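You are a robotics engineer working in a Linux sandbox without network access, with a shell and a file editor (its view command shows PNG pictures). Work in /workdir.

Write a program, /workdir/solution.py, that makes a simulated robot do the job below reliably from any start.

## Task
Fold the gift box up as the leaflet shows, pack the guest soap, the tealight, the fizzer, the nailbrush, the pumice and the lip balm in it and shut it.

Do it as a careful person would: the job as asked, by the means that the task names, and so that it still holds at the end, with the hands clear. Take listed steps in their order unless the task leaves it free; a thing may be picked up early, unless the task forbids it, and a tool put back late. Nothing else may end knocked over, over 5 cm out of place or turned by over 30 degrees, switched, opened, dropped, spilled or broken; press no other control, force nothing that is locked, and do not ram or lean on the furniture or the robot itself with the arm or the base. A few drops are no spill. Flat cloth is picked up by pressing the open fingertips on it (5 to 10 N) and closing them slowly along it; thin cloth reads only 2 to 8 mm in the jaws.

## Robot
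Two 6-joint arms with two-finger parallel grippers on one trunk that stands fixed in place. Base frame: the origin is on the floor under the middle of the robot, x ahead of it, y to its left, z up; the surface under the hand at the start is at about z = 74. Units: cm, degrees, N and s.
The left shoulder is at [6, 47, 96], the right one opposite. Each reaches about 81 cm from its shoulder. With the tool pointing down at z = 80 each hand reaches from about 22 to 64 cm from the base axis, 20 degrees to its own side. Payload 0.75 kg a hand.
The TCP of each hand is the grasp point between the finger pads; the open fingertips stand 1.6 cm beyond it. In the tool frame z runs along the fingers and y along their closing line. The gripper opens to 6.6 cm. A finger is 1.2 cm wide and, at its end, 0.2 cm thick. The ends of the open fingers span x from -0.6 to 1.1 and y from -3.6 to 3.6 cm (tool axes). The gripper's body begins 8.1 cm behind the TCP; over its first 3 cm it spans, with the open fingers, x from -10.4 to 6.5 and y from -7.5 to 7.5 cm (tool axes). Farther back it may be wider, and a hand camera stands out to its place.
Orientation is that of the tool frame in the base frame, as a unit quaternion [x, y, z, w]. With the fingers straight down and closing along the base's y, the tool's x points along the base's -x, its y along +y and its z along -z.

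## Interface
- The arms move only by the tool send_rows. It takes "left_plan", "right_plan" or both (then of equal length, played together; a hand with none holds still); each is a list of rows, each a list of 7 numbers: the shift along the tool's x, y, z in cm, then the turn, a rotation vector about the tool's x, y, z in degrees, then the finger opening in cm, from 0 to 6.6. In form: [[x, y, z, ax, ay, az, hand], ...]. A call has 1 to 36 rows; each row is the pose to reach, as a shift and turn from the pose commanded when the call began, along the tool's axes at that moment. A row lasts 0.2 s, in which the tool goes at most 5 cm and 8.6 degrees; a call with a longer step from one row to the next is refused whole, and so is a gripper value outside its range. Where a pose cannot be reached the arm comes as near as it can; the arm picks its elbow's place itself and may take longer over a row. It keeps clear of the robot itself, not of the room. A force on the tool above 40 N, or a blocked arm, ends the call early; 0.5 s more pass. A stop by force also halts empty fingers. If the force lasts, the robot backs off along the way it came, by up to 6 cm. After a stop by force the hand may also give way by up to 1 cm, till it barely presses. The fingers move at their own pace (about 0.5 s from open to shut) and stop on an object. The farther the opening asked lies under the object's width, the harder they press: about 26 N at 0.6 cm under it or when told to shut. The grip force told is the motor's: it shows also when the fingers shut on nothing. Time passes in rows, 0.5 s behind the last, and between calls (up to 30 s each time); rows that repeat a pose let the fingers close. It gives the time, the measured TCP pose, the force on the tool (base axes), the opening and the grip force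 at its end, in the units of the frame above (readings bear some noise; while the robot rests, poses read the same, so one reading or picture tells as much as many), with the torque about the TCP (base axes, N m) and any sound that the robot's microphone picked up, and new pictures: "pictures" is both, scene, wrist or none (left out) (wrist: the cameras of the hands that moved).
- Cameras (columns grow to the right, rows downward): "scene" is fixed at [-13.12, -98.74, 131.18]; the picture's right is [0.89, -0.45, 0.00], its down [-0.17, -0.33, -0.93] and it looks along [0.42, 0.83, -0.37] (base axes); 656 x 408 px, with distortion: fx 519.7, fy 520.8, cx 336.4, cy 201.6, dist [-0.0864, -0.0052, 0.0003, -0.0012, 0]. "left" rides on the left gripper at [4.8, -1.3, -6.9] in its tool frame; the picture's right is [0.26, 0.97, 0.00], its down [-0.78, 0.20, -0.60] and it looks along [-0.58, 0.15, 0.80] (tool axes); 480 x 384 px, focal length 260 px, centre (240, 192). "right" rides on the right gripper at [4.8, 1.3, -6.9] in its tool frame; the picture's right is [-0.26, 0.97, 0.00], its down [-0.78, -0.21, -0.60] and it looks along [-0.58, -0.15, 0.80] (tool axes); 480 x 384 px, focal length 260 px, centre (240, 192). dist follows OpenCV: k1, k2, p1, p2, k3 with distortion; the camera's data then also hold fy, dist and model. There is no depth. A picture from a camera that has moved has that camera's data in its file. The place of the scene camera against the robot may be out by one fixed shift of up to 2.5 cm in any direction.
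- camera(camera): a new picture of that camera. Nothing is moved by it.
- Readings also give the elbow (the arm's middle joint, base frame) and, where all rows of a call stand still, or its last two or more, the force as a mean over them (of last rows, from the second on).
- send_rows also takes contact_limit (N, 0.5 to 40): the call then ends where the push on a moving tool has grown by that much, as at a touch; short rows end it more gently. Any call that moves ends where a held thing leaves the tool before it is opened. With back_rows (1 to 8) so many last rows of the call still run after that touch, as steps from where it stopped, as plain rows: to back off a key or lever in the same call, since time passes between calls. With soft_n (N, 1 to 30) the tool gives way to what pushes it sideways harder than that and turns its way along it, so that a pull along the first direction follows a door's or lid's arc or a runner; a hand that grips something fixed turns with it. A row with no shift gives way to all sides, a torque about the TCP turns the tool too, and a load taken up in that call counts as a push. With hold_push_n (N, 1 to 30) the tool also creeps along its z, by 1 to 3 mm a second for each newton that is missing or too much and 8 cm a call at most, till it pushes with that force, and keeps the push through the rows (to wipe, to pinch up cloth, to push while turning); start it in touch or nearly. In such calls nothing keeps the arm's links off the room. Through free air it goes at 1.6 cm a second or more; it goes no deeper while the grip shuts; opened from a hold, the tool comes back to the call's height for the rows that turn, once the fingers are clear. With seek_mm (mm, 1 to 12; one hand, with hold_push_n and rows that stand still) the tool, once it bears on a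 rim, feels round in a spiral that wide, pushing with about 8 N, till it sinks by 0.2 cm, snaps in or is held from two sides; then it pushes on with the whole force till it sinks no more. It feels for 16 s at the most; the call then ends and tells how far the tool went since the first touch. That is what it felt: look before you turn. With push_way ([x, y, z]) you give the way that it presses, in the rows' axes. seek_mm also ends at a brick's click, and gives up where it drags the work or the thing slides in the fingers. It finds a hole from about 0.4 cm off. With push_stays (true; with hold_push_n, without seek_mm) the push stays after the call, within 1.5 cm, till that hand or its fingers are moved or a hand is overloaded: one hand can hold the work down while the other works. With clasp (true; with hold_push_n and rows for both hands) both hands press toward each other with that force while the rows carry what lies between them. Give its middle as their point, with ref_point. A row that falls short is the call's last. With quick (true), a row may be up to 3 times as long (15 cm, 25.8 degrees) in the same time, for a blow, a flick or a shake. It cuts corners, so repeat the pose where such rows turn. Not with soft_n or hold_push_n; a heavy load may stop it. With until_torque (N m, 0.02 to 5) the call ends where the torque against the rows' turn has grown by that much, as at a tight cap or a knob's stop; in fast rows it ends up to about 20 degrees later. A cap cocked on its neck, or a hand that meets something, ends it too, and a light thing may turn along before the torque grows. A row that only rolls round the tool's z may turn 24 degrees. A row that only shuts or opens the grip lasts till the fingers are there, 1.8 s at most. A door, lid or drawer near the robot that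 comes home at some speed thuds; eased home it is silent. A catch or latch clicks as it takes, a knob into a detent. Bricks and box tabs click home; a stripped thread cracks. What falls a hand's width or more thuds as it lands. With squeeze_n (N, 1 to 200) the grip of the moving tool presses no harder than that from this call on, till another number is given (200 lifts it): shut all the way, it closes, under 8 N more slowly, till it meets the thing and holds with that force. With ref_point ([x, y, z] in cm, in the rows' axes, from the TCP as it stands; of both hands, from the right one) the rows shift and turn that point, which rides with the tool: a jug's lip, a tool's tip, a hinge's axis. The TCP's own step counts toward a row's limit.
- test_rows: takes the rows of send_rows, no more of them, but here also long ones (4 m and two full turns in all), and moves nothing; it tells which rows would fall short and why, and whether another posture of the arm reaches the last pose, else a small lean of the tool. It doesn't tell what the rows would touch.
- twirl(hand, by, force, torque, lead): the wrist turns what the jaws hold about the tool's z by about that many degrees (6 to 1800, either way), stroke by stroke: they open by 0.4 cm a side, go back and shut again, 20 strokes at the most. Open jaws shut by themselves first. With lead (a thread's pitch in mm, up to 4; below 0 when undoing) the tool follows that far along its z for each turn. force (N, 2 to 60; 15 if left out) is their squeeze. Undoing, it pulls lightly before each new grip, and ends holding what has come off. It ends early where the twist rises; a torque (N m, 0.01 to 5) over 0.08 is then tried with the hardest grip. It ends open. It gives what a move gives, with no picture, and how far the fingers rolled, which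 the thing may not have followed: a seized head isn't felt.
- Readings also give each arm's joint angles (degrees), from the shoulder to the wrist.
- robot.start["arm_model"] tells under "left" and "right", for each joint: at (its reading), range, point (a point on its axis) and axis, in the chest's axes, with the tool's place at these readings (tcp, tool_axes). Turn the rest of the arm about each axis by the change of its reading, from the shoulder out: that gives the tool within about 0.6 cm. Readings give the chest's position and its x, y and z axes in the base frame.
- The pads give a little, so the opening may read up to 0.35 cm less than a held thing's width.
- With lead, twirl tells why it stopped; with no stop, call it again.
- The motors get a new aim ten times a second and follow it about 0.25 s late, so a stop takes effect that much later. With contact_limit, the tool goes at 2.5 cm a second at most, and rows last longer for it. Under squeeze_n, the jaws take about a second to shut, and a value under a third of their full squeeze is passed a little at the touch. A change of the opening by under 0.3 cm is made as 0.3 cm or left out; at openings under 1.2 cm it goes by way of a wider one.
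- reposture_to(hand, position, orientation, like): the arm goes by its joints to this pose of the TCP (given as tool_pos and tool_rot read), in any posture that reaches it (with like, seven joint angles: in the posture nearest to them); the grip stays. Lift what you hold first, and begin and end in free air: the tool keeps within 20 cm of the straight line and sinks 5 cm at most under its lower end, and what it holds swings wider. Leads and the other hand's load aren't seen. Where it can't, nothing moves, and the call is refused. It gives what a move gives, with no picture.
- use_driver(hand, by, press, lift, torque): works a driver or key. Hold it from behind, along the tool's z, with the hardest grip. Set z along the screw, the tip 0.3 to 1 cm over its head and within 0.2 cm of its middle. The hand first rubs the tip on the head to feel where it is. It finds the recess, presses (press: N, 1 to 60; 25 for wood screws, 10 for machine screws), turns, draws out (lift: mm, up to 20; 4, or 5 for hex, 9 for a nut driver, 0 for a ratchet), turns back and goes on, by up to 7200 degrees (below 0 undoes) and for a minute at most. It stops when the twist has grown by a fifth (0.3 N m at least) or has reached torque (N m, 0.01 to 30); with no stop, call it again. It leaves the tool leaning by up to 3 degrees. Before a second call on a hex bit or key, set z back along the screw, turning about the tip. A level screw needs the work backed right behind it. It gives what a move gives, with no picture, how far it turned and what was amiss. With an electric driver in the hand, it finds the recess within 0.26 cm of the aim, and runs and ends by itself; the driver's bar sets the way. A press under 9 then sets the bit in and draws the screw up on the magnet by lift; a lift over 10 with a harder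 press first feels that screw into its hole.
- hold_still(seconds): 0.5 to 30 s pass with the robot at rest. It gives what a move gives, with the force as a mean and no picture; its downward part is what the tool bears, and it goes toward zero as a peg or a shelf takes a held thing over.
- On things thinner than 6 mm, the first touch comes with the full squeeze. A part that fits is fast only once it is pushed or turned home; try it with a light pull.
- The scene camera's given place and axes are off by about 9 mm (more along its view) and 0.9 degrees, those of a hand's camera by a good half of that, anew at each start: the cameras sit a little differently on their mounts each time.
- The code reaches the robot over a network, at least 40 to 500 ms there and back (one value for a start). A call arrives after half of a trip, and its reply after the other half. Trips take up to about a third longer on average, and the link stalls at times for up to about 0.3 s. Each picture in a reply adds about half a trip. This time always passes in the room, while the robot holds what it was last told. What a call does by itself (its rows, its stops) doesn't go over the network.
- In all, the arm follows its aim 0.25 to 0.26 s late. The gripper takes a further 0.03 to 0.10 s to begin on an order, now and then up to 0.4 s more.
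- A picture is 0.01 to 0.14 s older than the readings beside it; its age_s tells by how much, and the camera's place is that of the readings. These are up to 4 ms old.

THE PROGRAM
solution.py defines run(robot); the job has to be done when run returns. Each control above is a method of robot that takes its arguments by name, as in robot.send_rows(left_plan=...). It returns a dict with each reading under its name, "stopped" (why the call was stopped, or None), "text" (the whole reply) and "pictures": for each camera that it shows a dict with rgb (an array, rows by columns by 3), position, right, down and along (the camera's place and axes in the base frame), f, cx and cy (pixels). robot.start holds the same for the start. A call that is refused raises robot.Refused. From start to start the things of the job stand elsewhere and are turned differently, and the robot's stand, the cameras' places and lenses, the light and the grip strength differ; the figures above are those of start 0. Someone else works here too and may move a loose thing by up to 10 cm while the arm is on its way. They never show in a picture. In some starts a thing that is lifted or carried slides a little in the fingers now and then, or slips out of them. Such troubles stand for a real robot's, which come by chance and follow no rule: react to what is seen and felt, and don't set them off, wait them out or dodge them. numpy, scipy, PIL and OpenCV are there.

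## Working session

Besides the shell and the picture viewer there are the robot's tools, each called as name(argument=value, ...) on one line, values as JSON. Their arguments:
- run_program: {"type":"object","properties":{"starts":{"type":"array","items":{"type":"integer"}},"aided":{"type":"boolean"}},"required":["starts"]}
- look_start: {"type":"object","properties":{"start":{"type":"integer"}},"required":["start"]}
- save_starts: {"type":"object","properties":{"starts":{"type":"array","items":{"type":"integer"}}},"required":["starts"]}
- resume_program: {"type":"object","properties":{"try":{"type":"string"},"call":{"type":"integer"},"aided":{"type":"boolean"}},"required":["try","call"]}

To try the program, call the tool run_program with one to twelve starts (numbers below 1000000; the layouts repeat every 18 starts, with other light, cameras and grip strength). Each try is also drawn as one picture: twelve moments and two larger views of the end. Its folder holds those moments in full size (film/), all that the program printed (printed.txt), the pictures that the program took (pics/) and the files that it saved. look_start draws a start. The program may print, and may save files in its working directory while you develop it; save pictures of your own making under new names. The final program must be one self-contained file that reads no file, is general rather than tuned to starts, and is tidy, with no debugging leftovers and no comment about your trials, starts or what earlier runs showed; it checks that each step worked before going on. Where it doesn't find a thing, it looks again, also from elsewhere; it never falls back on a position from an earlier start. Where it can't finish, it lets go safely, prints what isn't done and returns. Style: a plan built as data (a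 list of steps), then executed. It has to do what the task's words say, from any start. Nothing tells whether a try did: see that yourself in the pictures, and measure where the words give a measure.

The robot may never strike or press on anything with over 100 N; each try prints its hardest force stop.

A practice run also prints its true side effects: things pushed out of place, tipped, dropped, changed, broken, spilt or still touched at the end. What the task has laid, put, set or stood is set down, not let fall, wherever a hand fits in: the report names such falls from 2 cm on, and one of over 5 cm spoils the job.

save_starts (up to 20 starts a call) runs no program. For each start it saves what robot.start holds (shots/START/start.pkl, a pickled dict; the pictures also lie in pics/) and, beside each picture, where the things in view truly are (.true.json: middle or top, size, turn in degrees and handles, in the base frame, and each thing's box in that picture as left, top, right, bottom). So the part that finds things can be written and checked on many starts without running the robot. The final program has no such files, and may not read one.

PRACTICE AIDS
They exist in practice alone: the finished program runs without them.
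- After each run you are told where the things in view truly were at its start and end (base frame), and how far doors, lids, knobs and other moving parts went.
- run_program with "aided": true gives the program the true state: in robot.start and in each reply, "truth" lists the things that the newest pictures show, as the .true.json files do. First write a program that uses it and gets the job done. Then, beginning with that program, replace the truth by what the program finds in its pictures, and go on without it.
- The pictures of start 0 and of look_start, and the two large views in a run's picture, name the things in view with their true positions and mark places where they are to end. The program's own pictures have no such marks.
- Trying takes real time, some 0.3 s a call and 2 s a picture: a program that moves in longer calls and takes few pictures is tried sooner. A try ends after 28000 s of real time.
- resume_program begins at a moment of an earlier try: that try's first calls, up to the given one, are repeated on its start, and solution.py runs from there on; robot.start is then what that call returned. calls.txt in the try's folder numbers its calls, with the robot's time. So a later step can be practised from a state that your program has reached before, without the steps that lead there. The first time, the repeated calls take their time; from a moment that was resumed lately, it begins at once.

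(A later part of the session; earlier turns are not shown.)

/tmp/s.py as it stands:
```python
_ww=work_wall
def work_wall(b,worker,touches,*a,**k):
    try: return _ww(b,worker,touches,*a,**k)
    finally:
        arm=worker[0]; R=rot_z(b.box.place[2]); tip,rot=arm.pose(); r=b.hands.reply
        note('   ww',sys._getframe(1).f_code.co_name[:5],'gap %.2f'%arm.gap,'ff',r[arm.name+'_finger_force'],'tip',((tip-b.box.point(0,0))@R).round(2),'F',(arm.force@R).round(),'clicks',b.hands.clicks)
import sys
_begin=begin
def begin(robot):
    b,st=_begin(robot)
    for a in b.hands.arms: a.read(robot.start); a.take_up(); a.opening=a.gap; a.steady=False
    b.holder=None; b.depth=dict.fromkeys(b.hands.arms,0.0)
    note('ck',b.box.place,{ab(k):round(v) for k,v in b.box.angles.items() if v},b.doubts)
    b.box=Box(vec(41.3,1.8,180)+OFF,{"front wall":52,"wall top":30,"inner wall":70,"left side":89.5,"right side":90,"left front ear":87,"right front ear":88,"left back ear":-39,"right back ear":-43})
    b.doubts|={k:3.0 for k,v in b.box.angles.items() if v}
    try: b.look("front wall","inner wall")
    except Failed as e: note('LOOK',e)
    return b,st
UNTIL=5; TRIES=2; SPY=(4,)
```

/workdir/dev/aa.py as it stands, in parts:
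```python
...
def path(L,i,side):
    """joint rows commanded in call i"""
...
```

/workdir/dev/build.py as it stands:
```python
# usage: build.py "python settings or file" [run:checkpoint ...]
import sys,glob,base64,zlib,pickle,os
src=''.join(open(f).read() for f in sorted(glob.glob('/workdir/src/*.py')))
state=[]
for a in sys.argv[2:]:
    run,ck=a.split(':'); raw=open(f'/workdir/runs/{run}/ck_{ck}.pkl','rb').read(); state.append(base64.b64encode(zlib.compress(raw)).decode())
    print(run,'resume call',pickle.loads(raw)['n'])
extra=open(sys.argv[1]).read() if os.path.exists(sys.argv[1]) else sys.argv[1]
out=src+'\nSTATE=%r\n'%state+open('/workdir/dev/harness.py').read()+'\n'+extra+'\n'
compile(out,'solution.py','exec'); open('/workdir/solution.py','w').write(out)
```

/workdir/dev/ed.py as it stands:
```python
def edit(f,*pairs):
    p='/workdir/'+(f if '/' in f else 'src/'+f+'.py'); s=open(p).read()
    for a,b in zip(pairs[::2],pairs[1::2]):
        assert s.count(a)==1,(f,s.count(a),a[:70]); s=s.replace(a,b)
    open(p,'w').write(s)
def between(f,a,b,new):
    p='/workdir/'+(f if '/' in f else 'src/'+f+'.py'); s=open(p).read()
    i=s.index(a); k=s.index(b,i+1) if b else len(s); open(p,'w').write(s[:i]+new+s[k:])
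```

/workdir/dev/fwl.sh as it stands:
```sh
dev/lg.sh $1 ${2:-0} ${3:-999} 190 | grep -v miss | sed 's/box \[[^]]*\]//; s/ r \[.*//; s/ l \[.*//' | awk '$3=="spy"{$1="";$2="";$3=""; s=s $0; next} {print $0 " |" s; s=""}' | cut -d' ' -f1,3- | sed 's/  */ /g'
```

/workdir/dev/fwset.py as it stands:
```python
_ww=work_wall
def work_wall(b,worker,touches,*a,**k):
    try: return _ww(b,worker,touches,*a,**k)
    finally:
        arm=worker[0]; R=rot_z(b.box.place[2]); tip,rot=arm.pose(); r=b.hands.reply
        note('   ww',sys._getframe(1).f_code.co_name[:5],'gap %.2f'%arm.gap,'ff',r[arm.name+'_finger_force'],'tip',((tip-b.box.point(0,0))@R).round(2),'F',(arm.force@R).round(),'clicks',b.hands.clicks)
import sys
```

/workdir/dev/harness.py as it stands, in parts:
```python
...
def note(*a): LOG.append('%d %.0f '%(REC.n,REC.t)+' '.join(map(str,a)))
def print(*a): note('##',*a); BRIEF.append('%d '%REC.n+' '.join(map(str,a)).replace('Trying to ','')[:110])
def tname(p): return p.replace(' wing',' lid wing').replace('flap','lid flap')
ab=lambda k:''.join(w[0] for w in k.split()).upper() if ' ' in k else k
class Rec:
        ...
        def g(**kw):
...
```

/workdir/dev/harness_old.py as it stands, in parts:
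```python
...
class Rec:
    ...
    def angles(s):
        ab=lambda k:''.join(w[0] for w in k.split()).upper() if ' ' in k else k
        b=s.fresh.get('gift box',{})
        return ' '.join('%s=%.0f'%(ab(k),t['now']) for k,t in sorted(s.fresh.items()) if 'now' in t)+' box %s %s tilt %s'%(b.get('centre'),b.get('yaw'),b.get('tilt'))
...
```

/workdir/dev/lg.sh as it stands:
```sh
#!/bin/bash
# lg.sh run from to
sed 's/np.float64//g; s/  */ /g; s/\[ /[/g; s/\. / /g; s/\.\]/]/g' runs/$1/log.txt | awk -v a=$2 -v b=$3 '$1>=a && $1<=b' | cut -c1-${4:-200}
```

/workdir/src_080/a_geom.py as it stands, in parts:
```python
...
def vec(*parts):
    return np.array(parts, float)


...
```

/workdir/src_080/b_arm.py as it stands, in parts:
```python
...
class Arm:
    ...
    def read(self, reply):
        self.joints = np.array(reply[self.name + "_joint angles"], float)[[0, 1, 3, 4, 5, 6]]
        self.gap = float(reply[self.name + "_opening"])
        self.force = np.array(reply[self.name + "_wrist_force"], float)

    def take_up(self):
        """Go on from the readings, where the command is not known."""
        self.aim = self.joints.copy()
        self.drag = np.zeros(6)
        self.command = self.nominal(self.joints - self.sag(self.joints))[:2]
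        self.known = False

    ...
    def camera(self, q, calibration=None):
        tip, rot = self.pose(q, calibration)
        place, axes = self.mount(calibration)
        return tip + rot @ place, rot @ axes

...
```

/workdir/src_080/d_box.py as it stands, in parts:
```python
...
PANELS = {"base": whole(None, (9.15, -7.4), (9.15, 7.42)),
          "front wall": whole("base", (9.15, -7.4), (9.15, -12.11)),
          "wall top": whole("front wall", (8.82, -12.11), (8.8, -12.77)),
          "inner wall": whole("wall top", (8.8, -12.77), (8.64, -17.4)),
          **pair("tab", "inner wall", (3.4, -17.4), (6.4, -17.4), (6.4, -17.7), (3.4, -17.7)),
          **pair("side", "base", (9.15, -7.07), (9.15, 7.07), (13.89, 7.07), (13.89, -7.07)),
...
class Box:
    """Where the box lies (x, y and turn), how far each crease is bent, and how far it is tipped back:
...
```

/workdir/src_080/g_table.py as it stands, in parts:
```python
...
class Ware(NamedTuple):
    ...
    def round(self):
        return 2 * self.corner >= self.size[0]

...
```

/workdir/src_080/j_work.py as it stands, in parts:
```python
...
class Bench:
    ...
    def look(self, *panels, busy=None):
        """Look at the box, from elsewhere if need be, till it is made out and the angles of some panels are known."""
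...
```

```bash
cd /workdir; python - <<'E'
import cv2,numpy as np,glob
t=[]
for n in "168_left 177_left 182_left 182_right 186_left 186_right 188_left 196_left".split():
    im=cv2.resize(cv2.imread(f'runs/081_start157/pics/{n}.png'),(400,320)); cv2.putText(im,n,(4,18),0,0.6,(0,0,255),2); t.append(im)
cv2.imwrite('v/a.png',np.vstack([np.hstack(t[i:i+4]) for i in range(0,8,4)]))
p=sorted(glob.glob('runs/081_start172/pics/*.png'))[-52:]
print(' '.join(q.split('/')[-1][:-4] for q in p))
E
sed -n 52,72p src/i_folds.py; sed -n 40,88p src/k_steps.py; n=$(grep "== step 4" runs/082_start157/log.txt | cut -d' ' -f1); dev/fwl.sh 082_start157 $n 178 | cut -c1-150
```

```text
428_left 435_left 436_left 437_left 442_left 446_left 447_left 452_left 457_left 458_left 463_left 466_left 467_left 468_left 469_left 474_left 476_right 478_right 479_right 480_right 486_left 489_left 490_left 495_left 496_right 497_right 498_right 499_right 506_left 509_left 510_left 517_left 518_left 519_left 524_left 529_left 531_right 536_right 540_right 541_right 542_right 547_right 551_right 554_left 561_right 563_right 568_right 572_right 574_left 579_right 593_right 594_right
def prying(box, panel, along, hinge, push, overhang):
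    """A finger slides up to a flat panel's edge, sinks its pad below it, pushes on it, lifts it and lets it down.
    Where the edge hangs over that of the table, the finger sinks without being pressed."""
    length, away = PANELS[panel].length, 1.3
    out = box.bent({hinge: 0, panel: 0}).frame(panel)[1][:, 0]
    edge = box.on(panel, length, along, -CARD / 2) * (1, 1, 0) + TABLE * UP
    lever = (edge - box.frame(hinge)[0]) @ out
    down, sink = (5, 5) if overhang else (2, 20)
    touches = [Touch(edge + away * out + 6 * UP, box), Touch(edge + away * out + UP, box),
               Touch(edge + away * out, box, -6 * UP), Touch(edge + 0.6 * out, box, -(down + 1) * UP - 4 * out),
               *(Touch(edge, box, -force * UP - push * out) for force in (down, sink, down))]
    for a in (4, 8, 12, 17, 24, 32):
        state = box.bent({hinge: box.angles[hinge] + a})
        point = edge + state.on(panel, length, along) - box.on(panel, length, along)
        touches.append(Touch(point, state, (torque(hinge, a) / lever + 4 - down - push * sin(a)) * UP - push * out,
                             pitch=turn(min(1.5 * a, 15) * np.cross(UP, out))))
    touches += [touches[-1]._replace(force=NONE), Touch(point + (away + 1.2) * out, box),
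                Touch(edge + (away + 0.2) * out + 2 * UP, box)]
    touches = [touch._replace(opening=WIDE_OPEN) for touch in touches]
    return Stroke(touches, ramps(-out, (5,)), -out, (panel,))

def pry(bench, arm, turn_of_hand, panel, along, hinge, push):
    """Lift a flat panel by its edge till its crease keeps it off the table."""
    slips = 0
    for aside in (0, 0, 0.7, -0.7, 0):
        hanging = bool(overhang(bench, bench.box, panel, along))
        stroke = prying(bench.box, panel, along + aside, hinge, push + 2 * min(slips, 2), hanging)
        touches = stroke.touches
        for _ in range(3):
            bench.run(arm, stroke, turn_of_hand, touches[1:3])
            high = 0 if hanging else bench.miss(arm, stroke, touches[2])[2]
            bench.depth[arm] += np.clip(high, -0.8, 0.8)
            if abs(high) < 0.25:
                break
        bench.run(arm, stroke, turn_of_hand, touches[3:7])
        at_edge = bench.miss(arm, stroke, touches[6])
        if at_edge @ stroke.facing > 1.1 and at_edge[2] > 0.15:
            above = touches[1]._replace(point=touches[1].point + (1.3 + at_edge @ stroke.facing) * stroke.facing)
            bench.run(arm, stroke, turn_of_hand, [above, touches[0]], 8)
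            bench.look()
            bench.enter(arm, stroke, turn_of_hand)
            continue
        bench.run(arm, stroke, turn_of_hand, touches[7:13], 1.2)
        drift = bench.miss(arm, stroke, touches[12]) - at_edge
        slipped = drift @ stroke.facing > 1.5 or drift[2] > 0.62
        slips += slipped
        bench.run(arm, stroke, turn_of_hand, touches[13:] + touches[:1], 8, 2, pictures="wrist")
        bench.expect({hinge: bench.box.angles[hinge] + (0 if slipped else 9)}, 8)
        if slipped and bench.glance(arm) and bench.box.angles[hinge] < 3:
            continue
        bench.look(hinge)
        if lifted(bench.box, panel):
            return
        bench.enter(arm, stroke, turn_of_hand)
    raise Failed("the %s stays flat" % hinge)


def lifted(box, panel):
    return box.on(panel, PANELS[panel].length, 0, -CARD / 2)[2] > TABLE + 0.5


class Fold(NamedTuple):
    """Where along its edge and how far in a panel is taken, where the card may be held down meanwhile,
    how far the panel is bent over, and the angle that it has to keep."""
    along: float
    under: float
    holds: tuple
    bend: float
    least: float

140 glance l* #42 [(0.74)] RS=92~2 RFE=89~2 err [0 0.1 -0.2] | RFE=90 RS=92 |
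140 == step 4 roll the front wall over and lock it |
143 glance r #43 [(0.97)] err [0 0.2 0.3] | | 
148 glance l #44 [(0.95)] err [0 0.1 -0.2] | | 
148 prepared left q [39 32 92 5 54 34] hold [51 48 84 8 33 -49] |
152 glance l #45 [(0.95)] FW=-1~2 err [0.1 0.2 -0.3] | | FW=1 
157 glance l* #46 [(0.77)] FW=9~2 err [-0.1 0.1 -0.3] | | FW=30 IW=11 LS=88 WT=12 FW=9 IW=0 WT=0 
159 shift [40.8 1.4 177.4] 0 -> [40 0 180] | 
161 glance l #47 [(0.91)] RS=90~2 err [0 0 -0.1] | | 
168 glance l* #48 [(0.73)] err [-0.1 0.2 0.1] | | RS=91 RS=90 
170 glance r #49 [(0.9)] err [-0.2 0.1 0.2] | | 
175 glance l #50 [(0.76)] err [-0.1 0.1 0.2] | | 
175 prepared left q [23 24 119 71 36 -34] hold [42 48 91 62 32 -53] |
176 ww roll_ gap 4.47 ff 0.0 tip [0.03 -11.1 7.02] F [6 -7 3] clicks 0 | FW=74 IW=7 LS=85 WT=8
177 ww roll_ gap 4.45 ff 0.0 tip [0.43 -7.5 6.69] F [6 -12 4] clicks 0 | FW=91 IW=12 RFE=96 WT=21
178 ww roll_ gap 4.95 ff 0.1 tip [0.41 -6.71 5.71] F [6 -9 7] clicks 0 | RFE=98 WT=42
```

View /workdir/v/a.png

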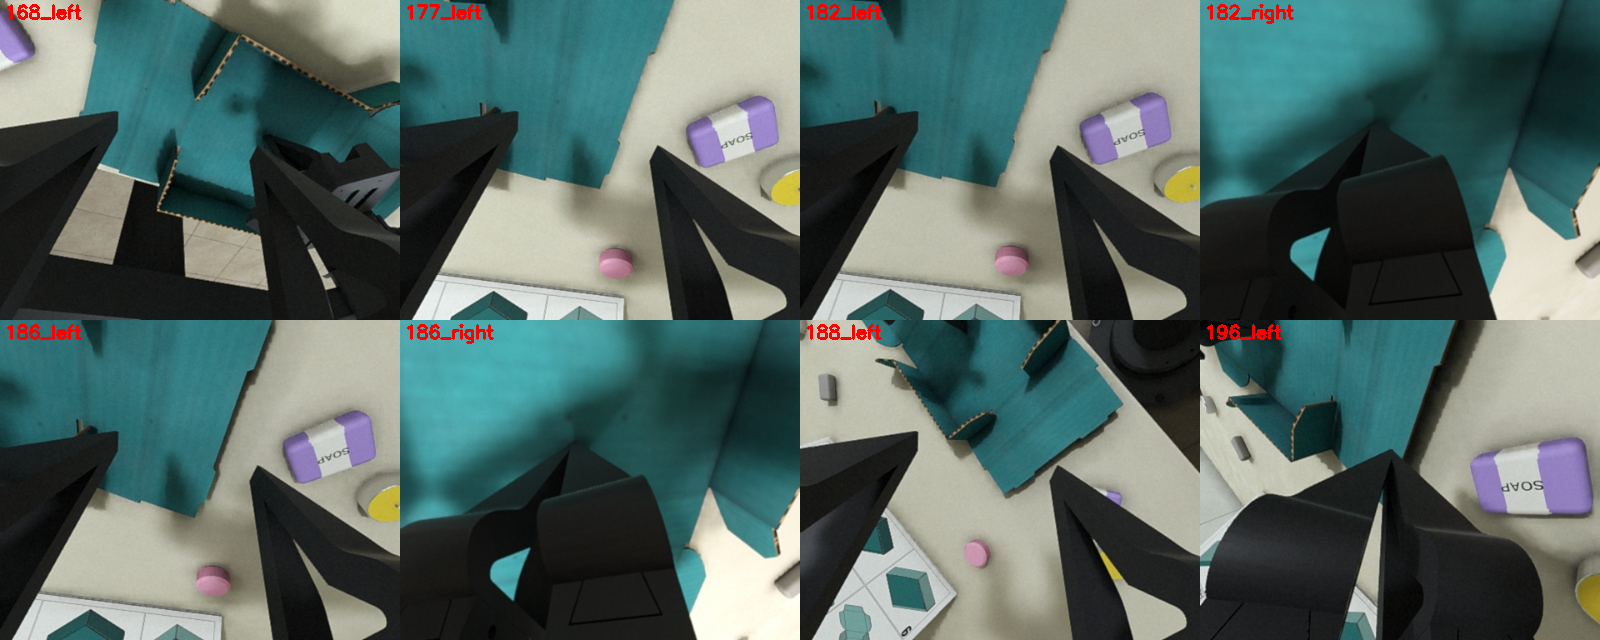

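```bash
cd /workdir; sed -n 97,175p src/k_steps.py; cat > dev/res157b.py <<'E'
_begin=begin
def begin(robot):
    b,st=_begin(robot)
    for a in b.hands.arms: a.read(robot.start); a.take_up(); a.opening=a.gap; a.steady=False
    b.holder=None; b.depth=dict.fromkeys(b.hands.arms,0.0)
    for cam in ('scene','left','right'):
        REC.camera(camera=cam)
    T=REC.truth; g=T.get('gift box'); ang={p:T[tname(p)]['now'] for p in PANELS if 'now' in T.get(tname(p),{})}
    note('TRUE',g and (g['centre'],g['yaw']),{ab(k):round(v) for k,v in ang.items() if abs(v)>1})
    b.box=Box((vec(*g['centre'][:2],g['yaw']) if g else vec(41.3,1.8,180))+OFF,b.box.angles|{"front wall":9}|ang)
    b.doubts|={k:3.0 for k,v in b.box.angles.items() if abs(v)>1}
    try: b.look("front wall")
    except Failed as e: note('LOOK',e)
    note('TRUE',{ab(p):round(T[tname(p)]['now']) for p in PANELS if abs(T.get(tname(p),{}).get('now',0))>1})
    return b,st
E
(cat dev/fwset.py dev/res157b.py; echo "UNTIL=5; TRIES=1; SPY=(4,)") > /tmp/s.py; python dev/build.py /tmp/s.py 082_start157:4
python - <<'E'
import cv2,numpy as np
t=[]
for n in "458_left 463_left 467_left 468_left 469_left 480_right 489_left 490_left 495_left 509_left 518_left 519_left 524_left 529_left 541_right 551_right 563_right 568_right 572_right 574_left".split():
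    im=cv2.resize(cv2.imread(f'runs/081_start172/pics/{n}.png'),(300,240)); cv2.putText(im,n,(4,18),0,0.6,(0,0,255),2); t.append(im)
cv2.imwrite('v/b.png',np.vstack([np.hstack(t[i:i+5]) for i in range(0,20,5)]))
E
```

```text
def fold_up(bench, panel, fold, station):
    """Pry a panel up and bend it so far over that it springs back to the angle that it has to keep."""
    along, under, holds, bend, least = fold
    if bench.box.angles[panel] >= least:
        return
    if bench.box.angles[panel] > 60:
        bend = min(bend + 10, 172)

    def make(box):
        laid = box.tipped(int(PANELS[panel].parent == "lid"))
        if laid.tip and not lid_is_free(bench, laid):
            return None, []
        stroke = bending(laid.bent({panel: max(box.angles[panel], 12)}), panel, along, under, bend)
        if not lifted(laid, panel):
            hanging = overhang(bench, laid, panel, along)
            first = prying(laid, panel, along, panel, 10, hanging)
            stroke = None if hanging is None else first._replace(touches=first.touches + stroke.touches)
        return stroke, [holding(box, -side_of(panel) * x, y, 23) for x, y in holds]

    arm, turn_of_hand = bench.prepare(make, station)
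    if not lifted(bench.box, panel):
        pry(bench, arm, turn_of_hand, panel, along, panel, 10)
    for _ in range(3):
        stroke = bending(bench.box, panel, along, under, bend)
        bench.enter(arm, stroke, turn_of_hand)
        bench.expect({panel: 0.6 * (bend - 13)}, 90)
        bench.run(arm, stroke, turn_of_hand, stroke.touches[1:-10])
        bench.expect({ear: -20 for ear in family(panel)[1:]}, 45)
        bench.drive(arm, stroke, turn_of_hand, stroke.touches[-10:-5])
        bench.run(arm, stroke, turn_of_hand, stroke.touches[-5:])
        bench.look(panel)
        if bench.box.angles[panel] >= least:
            break
        if bench.box.angles[panel] < 28:
            bench.expect({panel: 0}, 2)
            raise Failed("the finger did not get under the %s" % panel)
        if bench.box.angles[panel] > least - 25:
            bend = min(bend + (least + 4 - bench.box.angles[panel]) / 0.6, 172)
    if bench.box.angles[panel] < least - 4:
        raise Failed("the %s springs back too far" % panel)


def turn_in(bench, ear, station):
    """Sweep an ear in so far that it springs back to about square."""
    end = np.sign(PANELS[ear].crease[1])
    side, bend = PANELS[ear].parent, 155
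    if bench.doubts[ear] > 5:
        bench.look(ear)
    if bench.box.angles[ear] >= 78:
        return
    arm, turn_of_hand = bench.prepare(lambda box: (sweeping(box, ear, bend), [
        holding(box, -side_of(ear) * x, -end * y, 15) for x, y in ((2, 2), (4, 3.5), (0, 4))]), station)
    for _ in range(3):
        stroke = sweeping(bench.box, ear, bend)
        bench.enter(arm, stroke, turn_of_hand)
        bench.expect({ear: 50}, 100)
        bench.expect({side: bench.box.angles[side]}, 6)
        bench.run(arm, stroke, turn_of_hand, stroke.touches[1:10], 8, 3)
        bench.run(arm, stroke, turn_of_hand, stroke.touches[10:], 7)
        bench.expect({ear: 88}, 100)
        bench.look(ear)
        if bench.box.angles[ear] >= 78:
            break
        bend = min(bend + 8, 170)
    else:
        raise Failed("the %s springs back too far" % ear)
    if bench.box.angles[side] < 89:
        square_side(bench, arm, sweeping(bench.box, ear, bend), turn_of_hand, side)


def square_side(bench, arm, stroke, turn_of_hand, side):
    """Give a side that leans out a firmer press than the one that ends the stroke on its ear."""
    press, near, above = stroke.touches[-3:]
    bench.enter(arm, stroke._replace(touches=[above]), turn_of_hand)
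    bench.run(arm, stroke, turn_of_hand, [near, press.harder(4)], 4, 2)
    bench.run(arm, stroke, turn_of_hand, [near, above], 4)
    bench.expect({side: bench.box.angles[side] + 2}, 6)
    bench.look(side)

082_start157 resume call 140
```

resume_program(try="runs/081_start157", call=153, aided=true)

```text
start 157: the program ran to its end; ended at 418 s after 39 calls; force stops 0; side effects: none; picture: runs/086_start157/film.png
truly, at the start (base frame, cm): gift box middle [47.9, 3.4, 74.1], turned 160.0 degrees; guest soap middle [40.4, 25.6, 74.9], turned -45.0 degrees; gift box inside top [47.8, 3.2, 74.3], turned 160.0 degrees; tealight middle [42.7, 32.4, 74.8], turned 81.0 degrees; fizzer middle [59.2, 23.1, 74.9], turned 1.0 degrees; nailbrush middle [66.3, -44.6, 74.9], turned 17.0 degrees; pumice middle [68.4, -20.2, 74.9], turned 47.0 degrees; lip balm middle [66.2, -36.1, 74.9], turned 142.0 degrees; gift box right lid wing middle [31.4, -11.2, 74.1], turned to 0.0 degrees (shut 90.0, open 0.0); gift box lid middle [41.3, -14.5, 74.1], turned to -0.0 degrees (shut 90.0, open 0.0); gift box right back ear middle [33.7, -1.8, 74.1], turned to 0.0 degrees (shut 90.0, open 0.0); gift box lid flap middle [38.3, -22.8, 74.1], turned to 0.0 degrees (shut 90.0, open 0.0); gift box back wall middle [44.5, -5.8, 74.1], turned to -0.0 degrees (shut 90.0, open 0.0); gift box right side middle [37.1, 7.3, 74.1], turned to 0.0 degrees (shut 90.0, open 0.0); gift box left lid wing middle [51.1, -18.4, 74.1], turned to 0.0 degrees (shut 90.0, open 0.0); gift box right front ear middle [40.5, 16.7, 74.1], turned to -0.0 degrees (shut 90.0, open 0.0)
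truly, at the end (base frame, cm): gift box middle [40.8, 1.3, 74.1], turned -180.0 degrees; guest soap middle [40.4, 25.6, 74.9], turned -45.0 degrees; gift box inside top [40.8, 1.2, 74.3], turned -180.0 degrees; tealight middle [42.7, 32.4, 74.8], turned 81.0 degrees; fizzer middle [59.2, 23.1, 74.9], turned 1.0 degrees; nailbrush middle [66.3, -44.6, 74.9], turned 17.0 degrees; pumice middle [68.4, -20.2, 74.9], turned 47.0 degrees; lip balm middle [66.2, -36.1, 74.9], turned 142.0 degrees; gift box lid flap middle [40.8, -26.5, 74.2], turned to 0.0 degrees (shut 90.0, open 0.0); gift box lid middle [40.8, -17.7, 74.2], turned to -0.0 degrees (shut 90.0, open 0.0); gift box wall top middle [40.8, 8.4, 78.9], turned to 80.0 degrees (shut 90.0, open 0.0); gift box left lid wing middle [51.3, -18.0, 74.2], turned to 0.1 degrees (shut 90.0, open 0.0); gift box right lid wing middle [30.3, -18.0, 74.2], turned to 0.0 degrees (shut 90.0, open 0.0); gift box front wall middle [40.8, 8.8, 76.5], turned to 89.5 degrees (shut 90.0, open 0.0); gift box inner wall middle [40.8, 8.0, 76.7], turned to 99.0 degrees (shut 90.0, open 0.0); gift box left back ear middle [51.6, -7.8, 76.5], turned to -39.4 degrees (shut 90.0, open 0.0)
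truly, parts that move: gift box right lid wing turns from 90 (shut) to 0 (open) degrees: 0 at the start, 0 to 0 on the way, 0 at the end; gift box lid turns from 90 (shut) to 0 (open) degrees: -0 at the start, -0.1 to -0 on the way, -0 at the end; gift box right back ear turns from 90 (shut) to 0 (open) degrees: 0 at the start, -78.9 to 0 on the way, -43.6 at the end; gift box lid flap turns from 90 (shut) to 0 (open) degrees: 0 at the start, 0 to 0 on the way, 0 at the end; gift box back wall turns from 90 (shut) to 0 (open) degrees: -0 at the start, -0 to 0.1 on the way, 0 at the end; gift box right side turns from 90 (shut) to 0 (open) degrees: 0 at the start, 0 to 161.3 on the way, 90.1 at the end; gift box left lid wing turns from 90 (shut) to 0 (open) degrees: 0 at the start, 0 to 0.1 on the way, 0.1 at the end; gift box right front ear turns from 90 (shut) to 0 (open) degrees: -0 at the start, -78.9 to 167.4 on the way, 90 at the end
reached step 5, call 179, t 417, real 148
```

```bash
cd /workdir; dev/fwl.sh 086_start157 | head -40 | cut -c1-170
```

```text
143 TRUE ([40.7, 1.3, 74.2], -180.0) {'RS': 90, 'LS': 89, 'RFE': 88, 'LFE': 83, 'RBE': -44, 'LBE': -39} |
145 glance l* #0 [(0.85)] err [-0.1 0.2 0.2] | LBE=-39 LFE=83 LS=89 RBE=-44 RFE=88 RS=90 |
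145 TRUE {'RS': 90, 'LS': 89, 'RFE': 88, 'LFE': 83, 'RBE': -44, 'LBE': -39} |
145 == step 4 roll the front wall over and lock it |
148 glance r #1 [(0.76)] err [-0.1 0.1 0.6] | | FW=9
153 glance l #2 [(0.91)] err [0.1 -0 0.4] | | 
153 prepared left q [21 24 119 70 37 -34] hold [42 49 90 62 32 128] |
154 ww roll_ gap 4.53 ff 0.2 tip [0.12 -11.06 7 ] F [7 -8 3] clicks 0 | FW=75 IW=7 LS=86 RFE=89 WT=8
155 ww roll_ gap 4.45 ff 0.0 tip [0.35 -7.49 6.51] F [7 -13 3] clicks 0 | FW=91 IW=12 RFE=91 WT=26
156 ww roll_ gap 4.92 ff 0.1 tip [0.37 -6.62 5.64] F [8 -11 5] clicks 0 | WT=45
157 ww roll_ gap 5.20 ff 0.1 tip [0.32 -6.4 5.23] F [8 -9 4] clicks 0 | LS=87 WT=56
158 ww roll_ gap 5.25 ff 0.7 tip [0.31 -6.27 4.88] F [5 -6 8] clicks 0 | WT=61
159 ww roll_ gap 4.95 ff 0.1 tip [0.31 -6.18 4 ] F [7 -7 6] clicks 0 | LS=89 WT=83
160 ww roll_ gap 4.95 ff 0.1 tip [0.25 -6.09 3.83] F [4 -4 6] clicks 0 | IW=11 WT=86
161 ww roll_ gap 4.20 ff 0.1 tip [0.25 -5.68 3.41] F [5 -10 6] clicks 0 | IW=15 LS=90 RFE=90 WT=98
162 ww roll_ gap 4.10 ff 3.6 tip [0.18 -5.69 2.87] F [7 -15 9] clicks 0 | IW=26
163 ww roll_ gap 4.12 ff 4.2 tip [0.18 -5.61 2.83] F [9 -17 10] clicks 0 | IW=27
164 ww roll_ gap 3.67 ff 5.8 tip [0.11 -5.88 1.69] F [0 -5 10] clicks 0 | IW=42
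165 ww roll_ gap 3.38 ff 4.5 tip [0.1 -6.05 0.6 ] F [-4 1 14] clicks 0 | IW=49
166 ww roll_ gap 2.73 ff 9.8 tip [0.12 -6.3 0.6 ] F [-6 5 -1] clicks 0 | FW=90 IW=58
167 ww roll_ gap 2.30 ff 20.8 tip [0.1 -6.6 0.61] F [-3 1 -2] clicks 0 | FW=89 IW=71 WT=90
168 ww roll_ gap 1.52 ff 13.6 tip [0.09 -6.96 0.57] F [-2 1 -1] clicks 0 | IW=99 WT=73
169 ww pinch gap 0.85 ff 21.0 tip [0.1 -7.29 0.56] F [-6 9 -2] clicks 0 | FW=90 IW=109 WT=71
170 ww click gap 1.65 ff 0.1 tip [0.26 -7.44 1.85] F [-0 -2 -6] clicks 0 | WT=70
171 ww click gap 0.88 ff 10.1 tip [0.13 -7.32 2.03] F [-6 8 -1] clicks 0 | WT=71
172 !! ['heard: click, click'] |
172 ww click gap 0.88 ff 10.2 tip [0.15 -7.34 1.89] F [5 -4 13] clicks 2 | IW=100 WT=80
173 ww click gap 0.88 ff 10.7 tip [0.15 -7.34 1.89] F [3 -3 0] clicks 2 | 
174 ww click gap 2.38 ff 0.0 tip [-0.08 -7.06 2 ] F [3 -3 -3] clicks 2 | IW=99
175 ww click gap 6.58 ff 0.1 tip [0 -7.21 7.93] F [0 1 -6] clicks 2 | 
176 glance l* #3 [(0.81)] err [-0 0.1 0.3] | BAD WT 90/80 IW 89/99 | 
```

View /workdir/v/b.png

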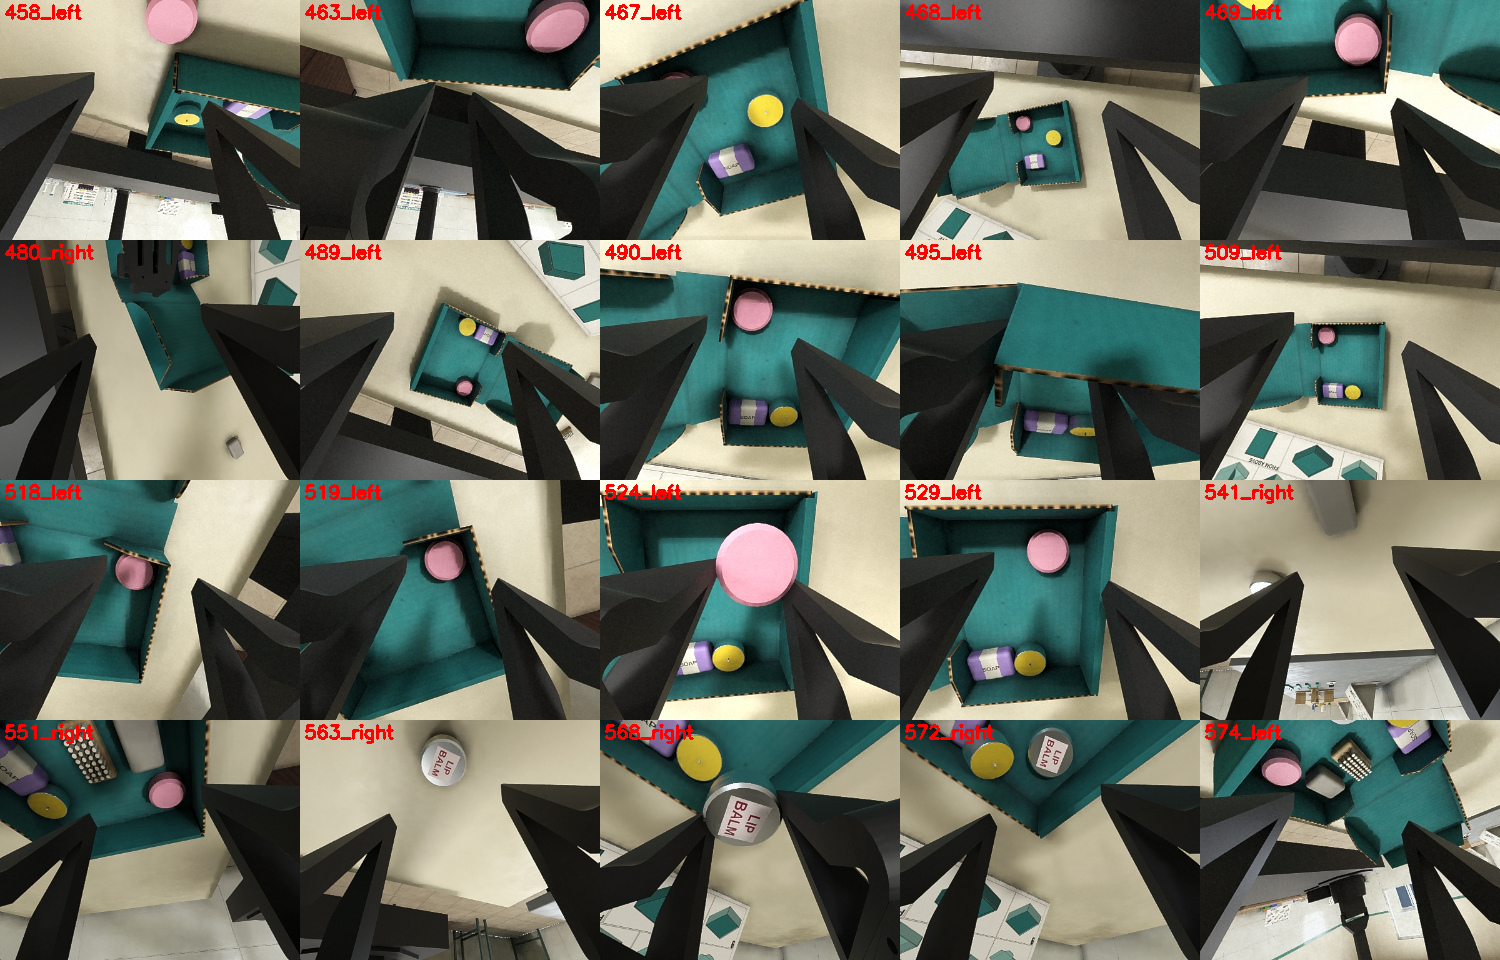

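```bash
cd /workdir; python - <<'E'
import sys; sys.path.insert(0,'dev')
from ed import edit
edit('i_folds','lever = np.interp(fold, (30, 110, 143), (3.3, 3.4, 4.4))','lever = np.interp(fold, (30, 50, 90, 110, 143), (3.0, 2.2, 2.2, 3.2, 4.4))')
E
(cat dev/fwset.py dev/res157b.py; echo "UNTIL=5; TRIES=1; SPY=(4,)") > /tmp/s.py; python dev/build.py /tmp/s.py 082_start157:4
```

```text
082_start157 resume call 140
```

resume_program(try="runs/081_start157", call=153, aided=true)

```text
start 157: the program ran to its end; ended at 420 s after 39 calls; force stops 0; side effects: none; picture: runs/087_start157/film.png
truly, at the start (base frame, cm): gift box middle [47.9, 3.4, 74.1], turned 160.0 degrees; guest soap middle [40.4, 25.6, 74.9], turned -45.0 degrees; gift box inside top [47.8, 3.2, 74.3], turned 160.0 degrees; tealight middle [42.7, 32.4, 74.8], turned 81.0 degrees; fizzer middle [59.2, 23.1, 74.9], turned 1.0 degrees; nailbrush middle [66.3, -44.6, 74.9], turned 17.0 degrees; pumice middle [68.4, -20.2, 74.9], turned 47.0 degrees; lip balm middle [66.2, -36.1, 74.9], turned 142.0 degrees; gift box right lid wing middle [31.4, -11.2, 74.1], turned to 0.0 degrees (shut 90.0, open 0.0); gift box lid middle [41.3, -14.5, 74.1], turned to -0.0 degrees (shut 90.0, open 0.0); gift box right back ear middle [33.7, -1.8, 74.1], turned to 0.0 degrees (shut 90.0, open 0.0); gift box lid flap middle [38.3, -22.8, 74.1], turned to 0.0 degrees (shut 90.0, open 0.0); gift box back wall middle [44.5, -5.8, 74.1], turned to -0.0 degrees (shut 90.0, open 0.0); gift box right side middle [37.1, 7.3, 74.1], turned to 0.0 degrees (shut 90.0, open 0.0); gift box left lid wing middle [51.1, -18.4, 74.1], turned to 0.0 degrees (shut 90.0, open 0.0); gift box right front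 ear middle [40.5, 16.7, 74.1], turned to -0.0 degrees (shut 90.0, open 0.0)
truly, at the end (base frame, cm): gift box middle [40.8, 1.4, 74.2], turned -180.0 degrees; guest soap middle [40.4, 25.6, 74.9], turned -45.0 degrees; gift box inside top [40.8, 1.2, 74.3], turned -180.0 degrees; tealight middle [42.7, 32.4, 74.8], turned 81.0 degrees; fizzer middle [59.2, 23.1, 74.9], turned 1.0 degrees; nailbrush middle [66.3, -44.6, 74.9], turned 17.0 degrees; pumice middle [68.4, -20.2, 74.9], turned 47.0 degrees; lip balm middle [66.2, -36.1, 74.9], turned 142.0 degrees; gift box lid flap middle [40.9, -26.4, 74.2], turned to 0.0 degrees (shut 90.0, open 0.0); gift box lid middle [40.9, -17.6, 74.2], turned to -0.0 degrees (shut 90.0, open 0.0); gift box wall top middle [40.8, 8.5, 78.9], turned to 80.3 degrees (shut 90.0, open 0.0); gift box right lid wing middle [30.4, -17.9, 74.2], turned to 0.0 degrees (shut 90.0, open 0.0); gift box left lid wing middle [51.4, -17.9, 74.2], turned to 0.1 degrees (shut 90.0, open 0.0); gift box front wall middle [40.8, 8.8, 76.5], turned to 89.5 degrees (shut 90.0, open 0.0); gift box inner wall middle [40.8, 8.1, 76.7], turned to 98.7 degrees (shut 90.0, open 0.0); gift box left back ear middle [51.7, -7.7, 76.5], turned to -39.4 degrees (shut 90.0, open 0.0)
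truly, parts that move: gift box right lid wing turns from 90 (shut) to 0 (open) degrees: 0 at the start, 0 to 0 on the way, 0 at the end; gift box lid turns from 90 (shut) to 0 (open) degrees: -0 at the start, -0 to -0 on the way, -0 at the end; gift box right back ear turns from 90 (shut) to 0 (open) degrees: 0 at the start, -43.6 to 0 on the way, -43.6 at the end; gift box lid flap turns from 90 (shut) to 0 (open) degrees: 0 at the start, 0 to 0 on the way, 0 at the end; gift box back wall turns from 90 (shut) to 0 (open) degrees: -0 at the start, -0 to -0 on the way, 0 at the end; gift box right side turns from 90 (shut) to 0 (open) degrees: 0 at the start, 0 to 90.5 on the way, 90.5 at the end; gift box left lid wing turns from 90 (shut) to 0 (open) degrees: 0 at the start, 0 to 0.1 on the way, 0.1 at the end; gift box right front ear turns from 90 (shut) to 0 (open) degrees: -0 at the start, -0 to 91 on the way, 90.4 at the end
reached step 5, call 179, t 420, real 155
```

```bash
cd /workdir; dev/fwl.sh 087_start157 153 | head -30 | cut -c1-170
```

```text
153 glance l #2 [(0.89)] err [0 0 0.4] | | 
153 prepared left q [21 24 119 70 37 -34] hold [42 49 90 62 32 127] |
154 ww roll_ gap 4.45 ff 0.0 tip [0.06 -11.15 6.99] F [6 -7 4] clicks 0 | FW=74 IW=7 LS=86 RFE=89 WT=8
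155 ww roll_ gap 4.28 ff 0.0 tip [0.5 -7.33 6.42] F [6 -11 4] clicks 0 | FW=91 IW=12 RFE=91 WT=27
156 ww roll_ gap 4.03 ff 0.8 tip [0.51 -6.39 5.64] F [2 -6 7] clicks 0 | WT=48
157 ww roll_ gap 4.05 ff 1.9 tip [0.67 -6.26 4.73] F [4 -4 7] clicks 0 | LS=87 RFE=90 WT=67
158 ww roll_ gap 3.55 ff 1.2 tip [0.67 -6.45 3.71] F [4 -5 7] clicks 0 | FW=87 LS=90 WT=97
159 ww roll_ gap 3.88 ff 0.7 tip [0.41 -5.95 3.54] F [6 -9 7] clicks 0 | FW=88 IW=17 WT=98
160 ww roll_ gap 3.95 ff 2.5 tip [0.36 -5.84 3.33] F [8 -12 9] clicks 0 | IW=19
161 ww roll_ gap 4.00 ff 3.2 tip [0.23 -5.84 2.9 ] F [8 -15 7] clicks 0 | IW=29
162 ww roll_ gap 4.03 ff 4.0 tip [0.17 -5.73 2.68] F [7 -15 9] clicks 0 | FW=89 IW=31
163 ww roll_ gap 3.67 ff 4.6 tip [0.03 -5.85 1.64] F [-3 -2 10] clicks 0 | FW=90 IW=43 RS=91
164 ww roll_ gap 3.35 ff 3.3 tip [0.12 -6.02 0.55] F [2 -5 16] clicks 0 | FW=91 IW=49
165 ww roll_ gap 2.77 ff 10.5 tip [0.1 -6.33 0.6 ] F [-8 5 2] clicks 0 | FW=90 IW=58
166 ww roll_ gap 2.25 ff 14.7 tip [0.19 -6.6 0.52] F [-3 0 -3] clicks 0 | FW=89 IW=73 WT=89
167 ww roll_ gap 1.62 ff 19.1 tip [0.11 -6.93 0.57] F [-5 4 -2] clicks 0 | IW=95 WT=75
168 ww pinch gap 0.85 ff 20.1 tip [0.11 -7.21 0.56] F [-4 6 -3] clicks 0 | FW=90 IW=109 WT=71
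169 ww click gap 1.65 ff 0.1 tip [0 -7.17 2.21] F [-7 8 -5] clicks 0 | WT=70
170 ww click gap 0.85 ff 17.5 tip [0.09 -7.23 2.25] F [-6 7 -0] clicks 0 | WT=71
171 ww click gap 0.85 ff 17.2 tip [0.06 -7.32 2.12] F [1 -0 14] clicks 0 | IW=106 WT=74
172 !! ['heard: click, click'] |
172 ww click gap 0.85 ff 17.5 tip [0.01 -7.26 2.03] F [3 -3 20] clicks 2 | IW=100 WT=81
173 ww click gap 0.85 ff 17.4 tip [0.06 -7.27 1.98] F [3 -1 -0] clicks 2 | 
174 ww click gap 2.35 ff 0.1 tip [-0.15 -7.16 2.09] F [3 -2 -2] clicks 2 | IW=99 WT=80
175 ww click gap 6.60 ff 0.0 tip [-0 -7.14 8.05] F [-2 2 -5] clicks 2 | 
176 glance l* #3 [(0.82)] err [0 0.1 0.3] | BAD WT 90/80 IW 89/99 | 
```

```bash
cd /workdir && cp final_080.py solution.py && python -m py_compile solution.py && wc -l solution.py && ls src && diff -r src src_080; ls; ls dev | head -80
```

```text
2630 solution.py
a_geom.py
b_arm.py
c_hands.py
d_box.py
e_view.py
f_track.py
g_survey.py
g_table.py
h_stroke.py
i_folds.py
j_work.py
k_steps.py
l_plan.py
diff -r src/i_folds.py src_080/i_folds.py
149c149
<         lever = np.interp(fold, (30, 50, 90, 110, 143), (3.0, 2.2, 2.2, 3.2, 4.4))
---
>         lever = np.interp(fold, (30, 110, 143), (3.3, 3.4, 4.4))
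__pycache__
dev
exp
final_064.py
final_068.py
final_077.py
final_080.py
pics
runs
shots
solution.py
src
src_055
src_056
src_061
src_062
src_063
src_064
src_066
src_068
src_073
src_076
src_077
src_080
src_old
start0
v
aa.py
bd.py
bot1.py
build.py
calls.py
cam.py
cb.py
ck.py
crop.py
dry.py
ed.py
env.py
feas.pkl
flatfit.py
fr.py
fr2.py
fw.py
fwl.sh
fwset.py
harness.py
harness_old.py
hf.py
inb.py
kin.py
layouts.pkl
layouts.py
lg.py
lg.sh
lib0.py
lq.sh
moment.py
mont.py
ov.py
packed.py
pat.py
pp.py
pr.py
rect.py
res157.py
res157b.py
sd.py
slot.py
sp.sh
t1.py
t10.py
t11.py
t12.py
t13.py
t14.py
t2.py
t20.py
t21.py
t22.py
t3.py
t30.py
t31.py
t32.py
t33.py
t34.py
t4.py
t40.py
t41.py
t42.py
t5.py
t6.py
t7.py
t8.py
t9.py
tables.pkl
tables.py
trk.py
```

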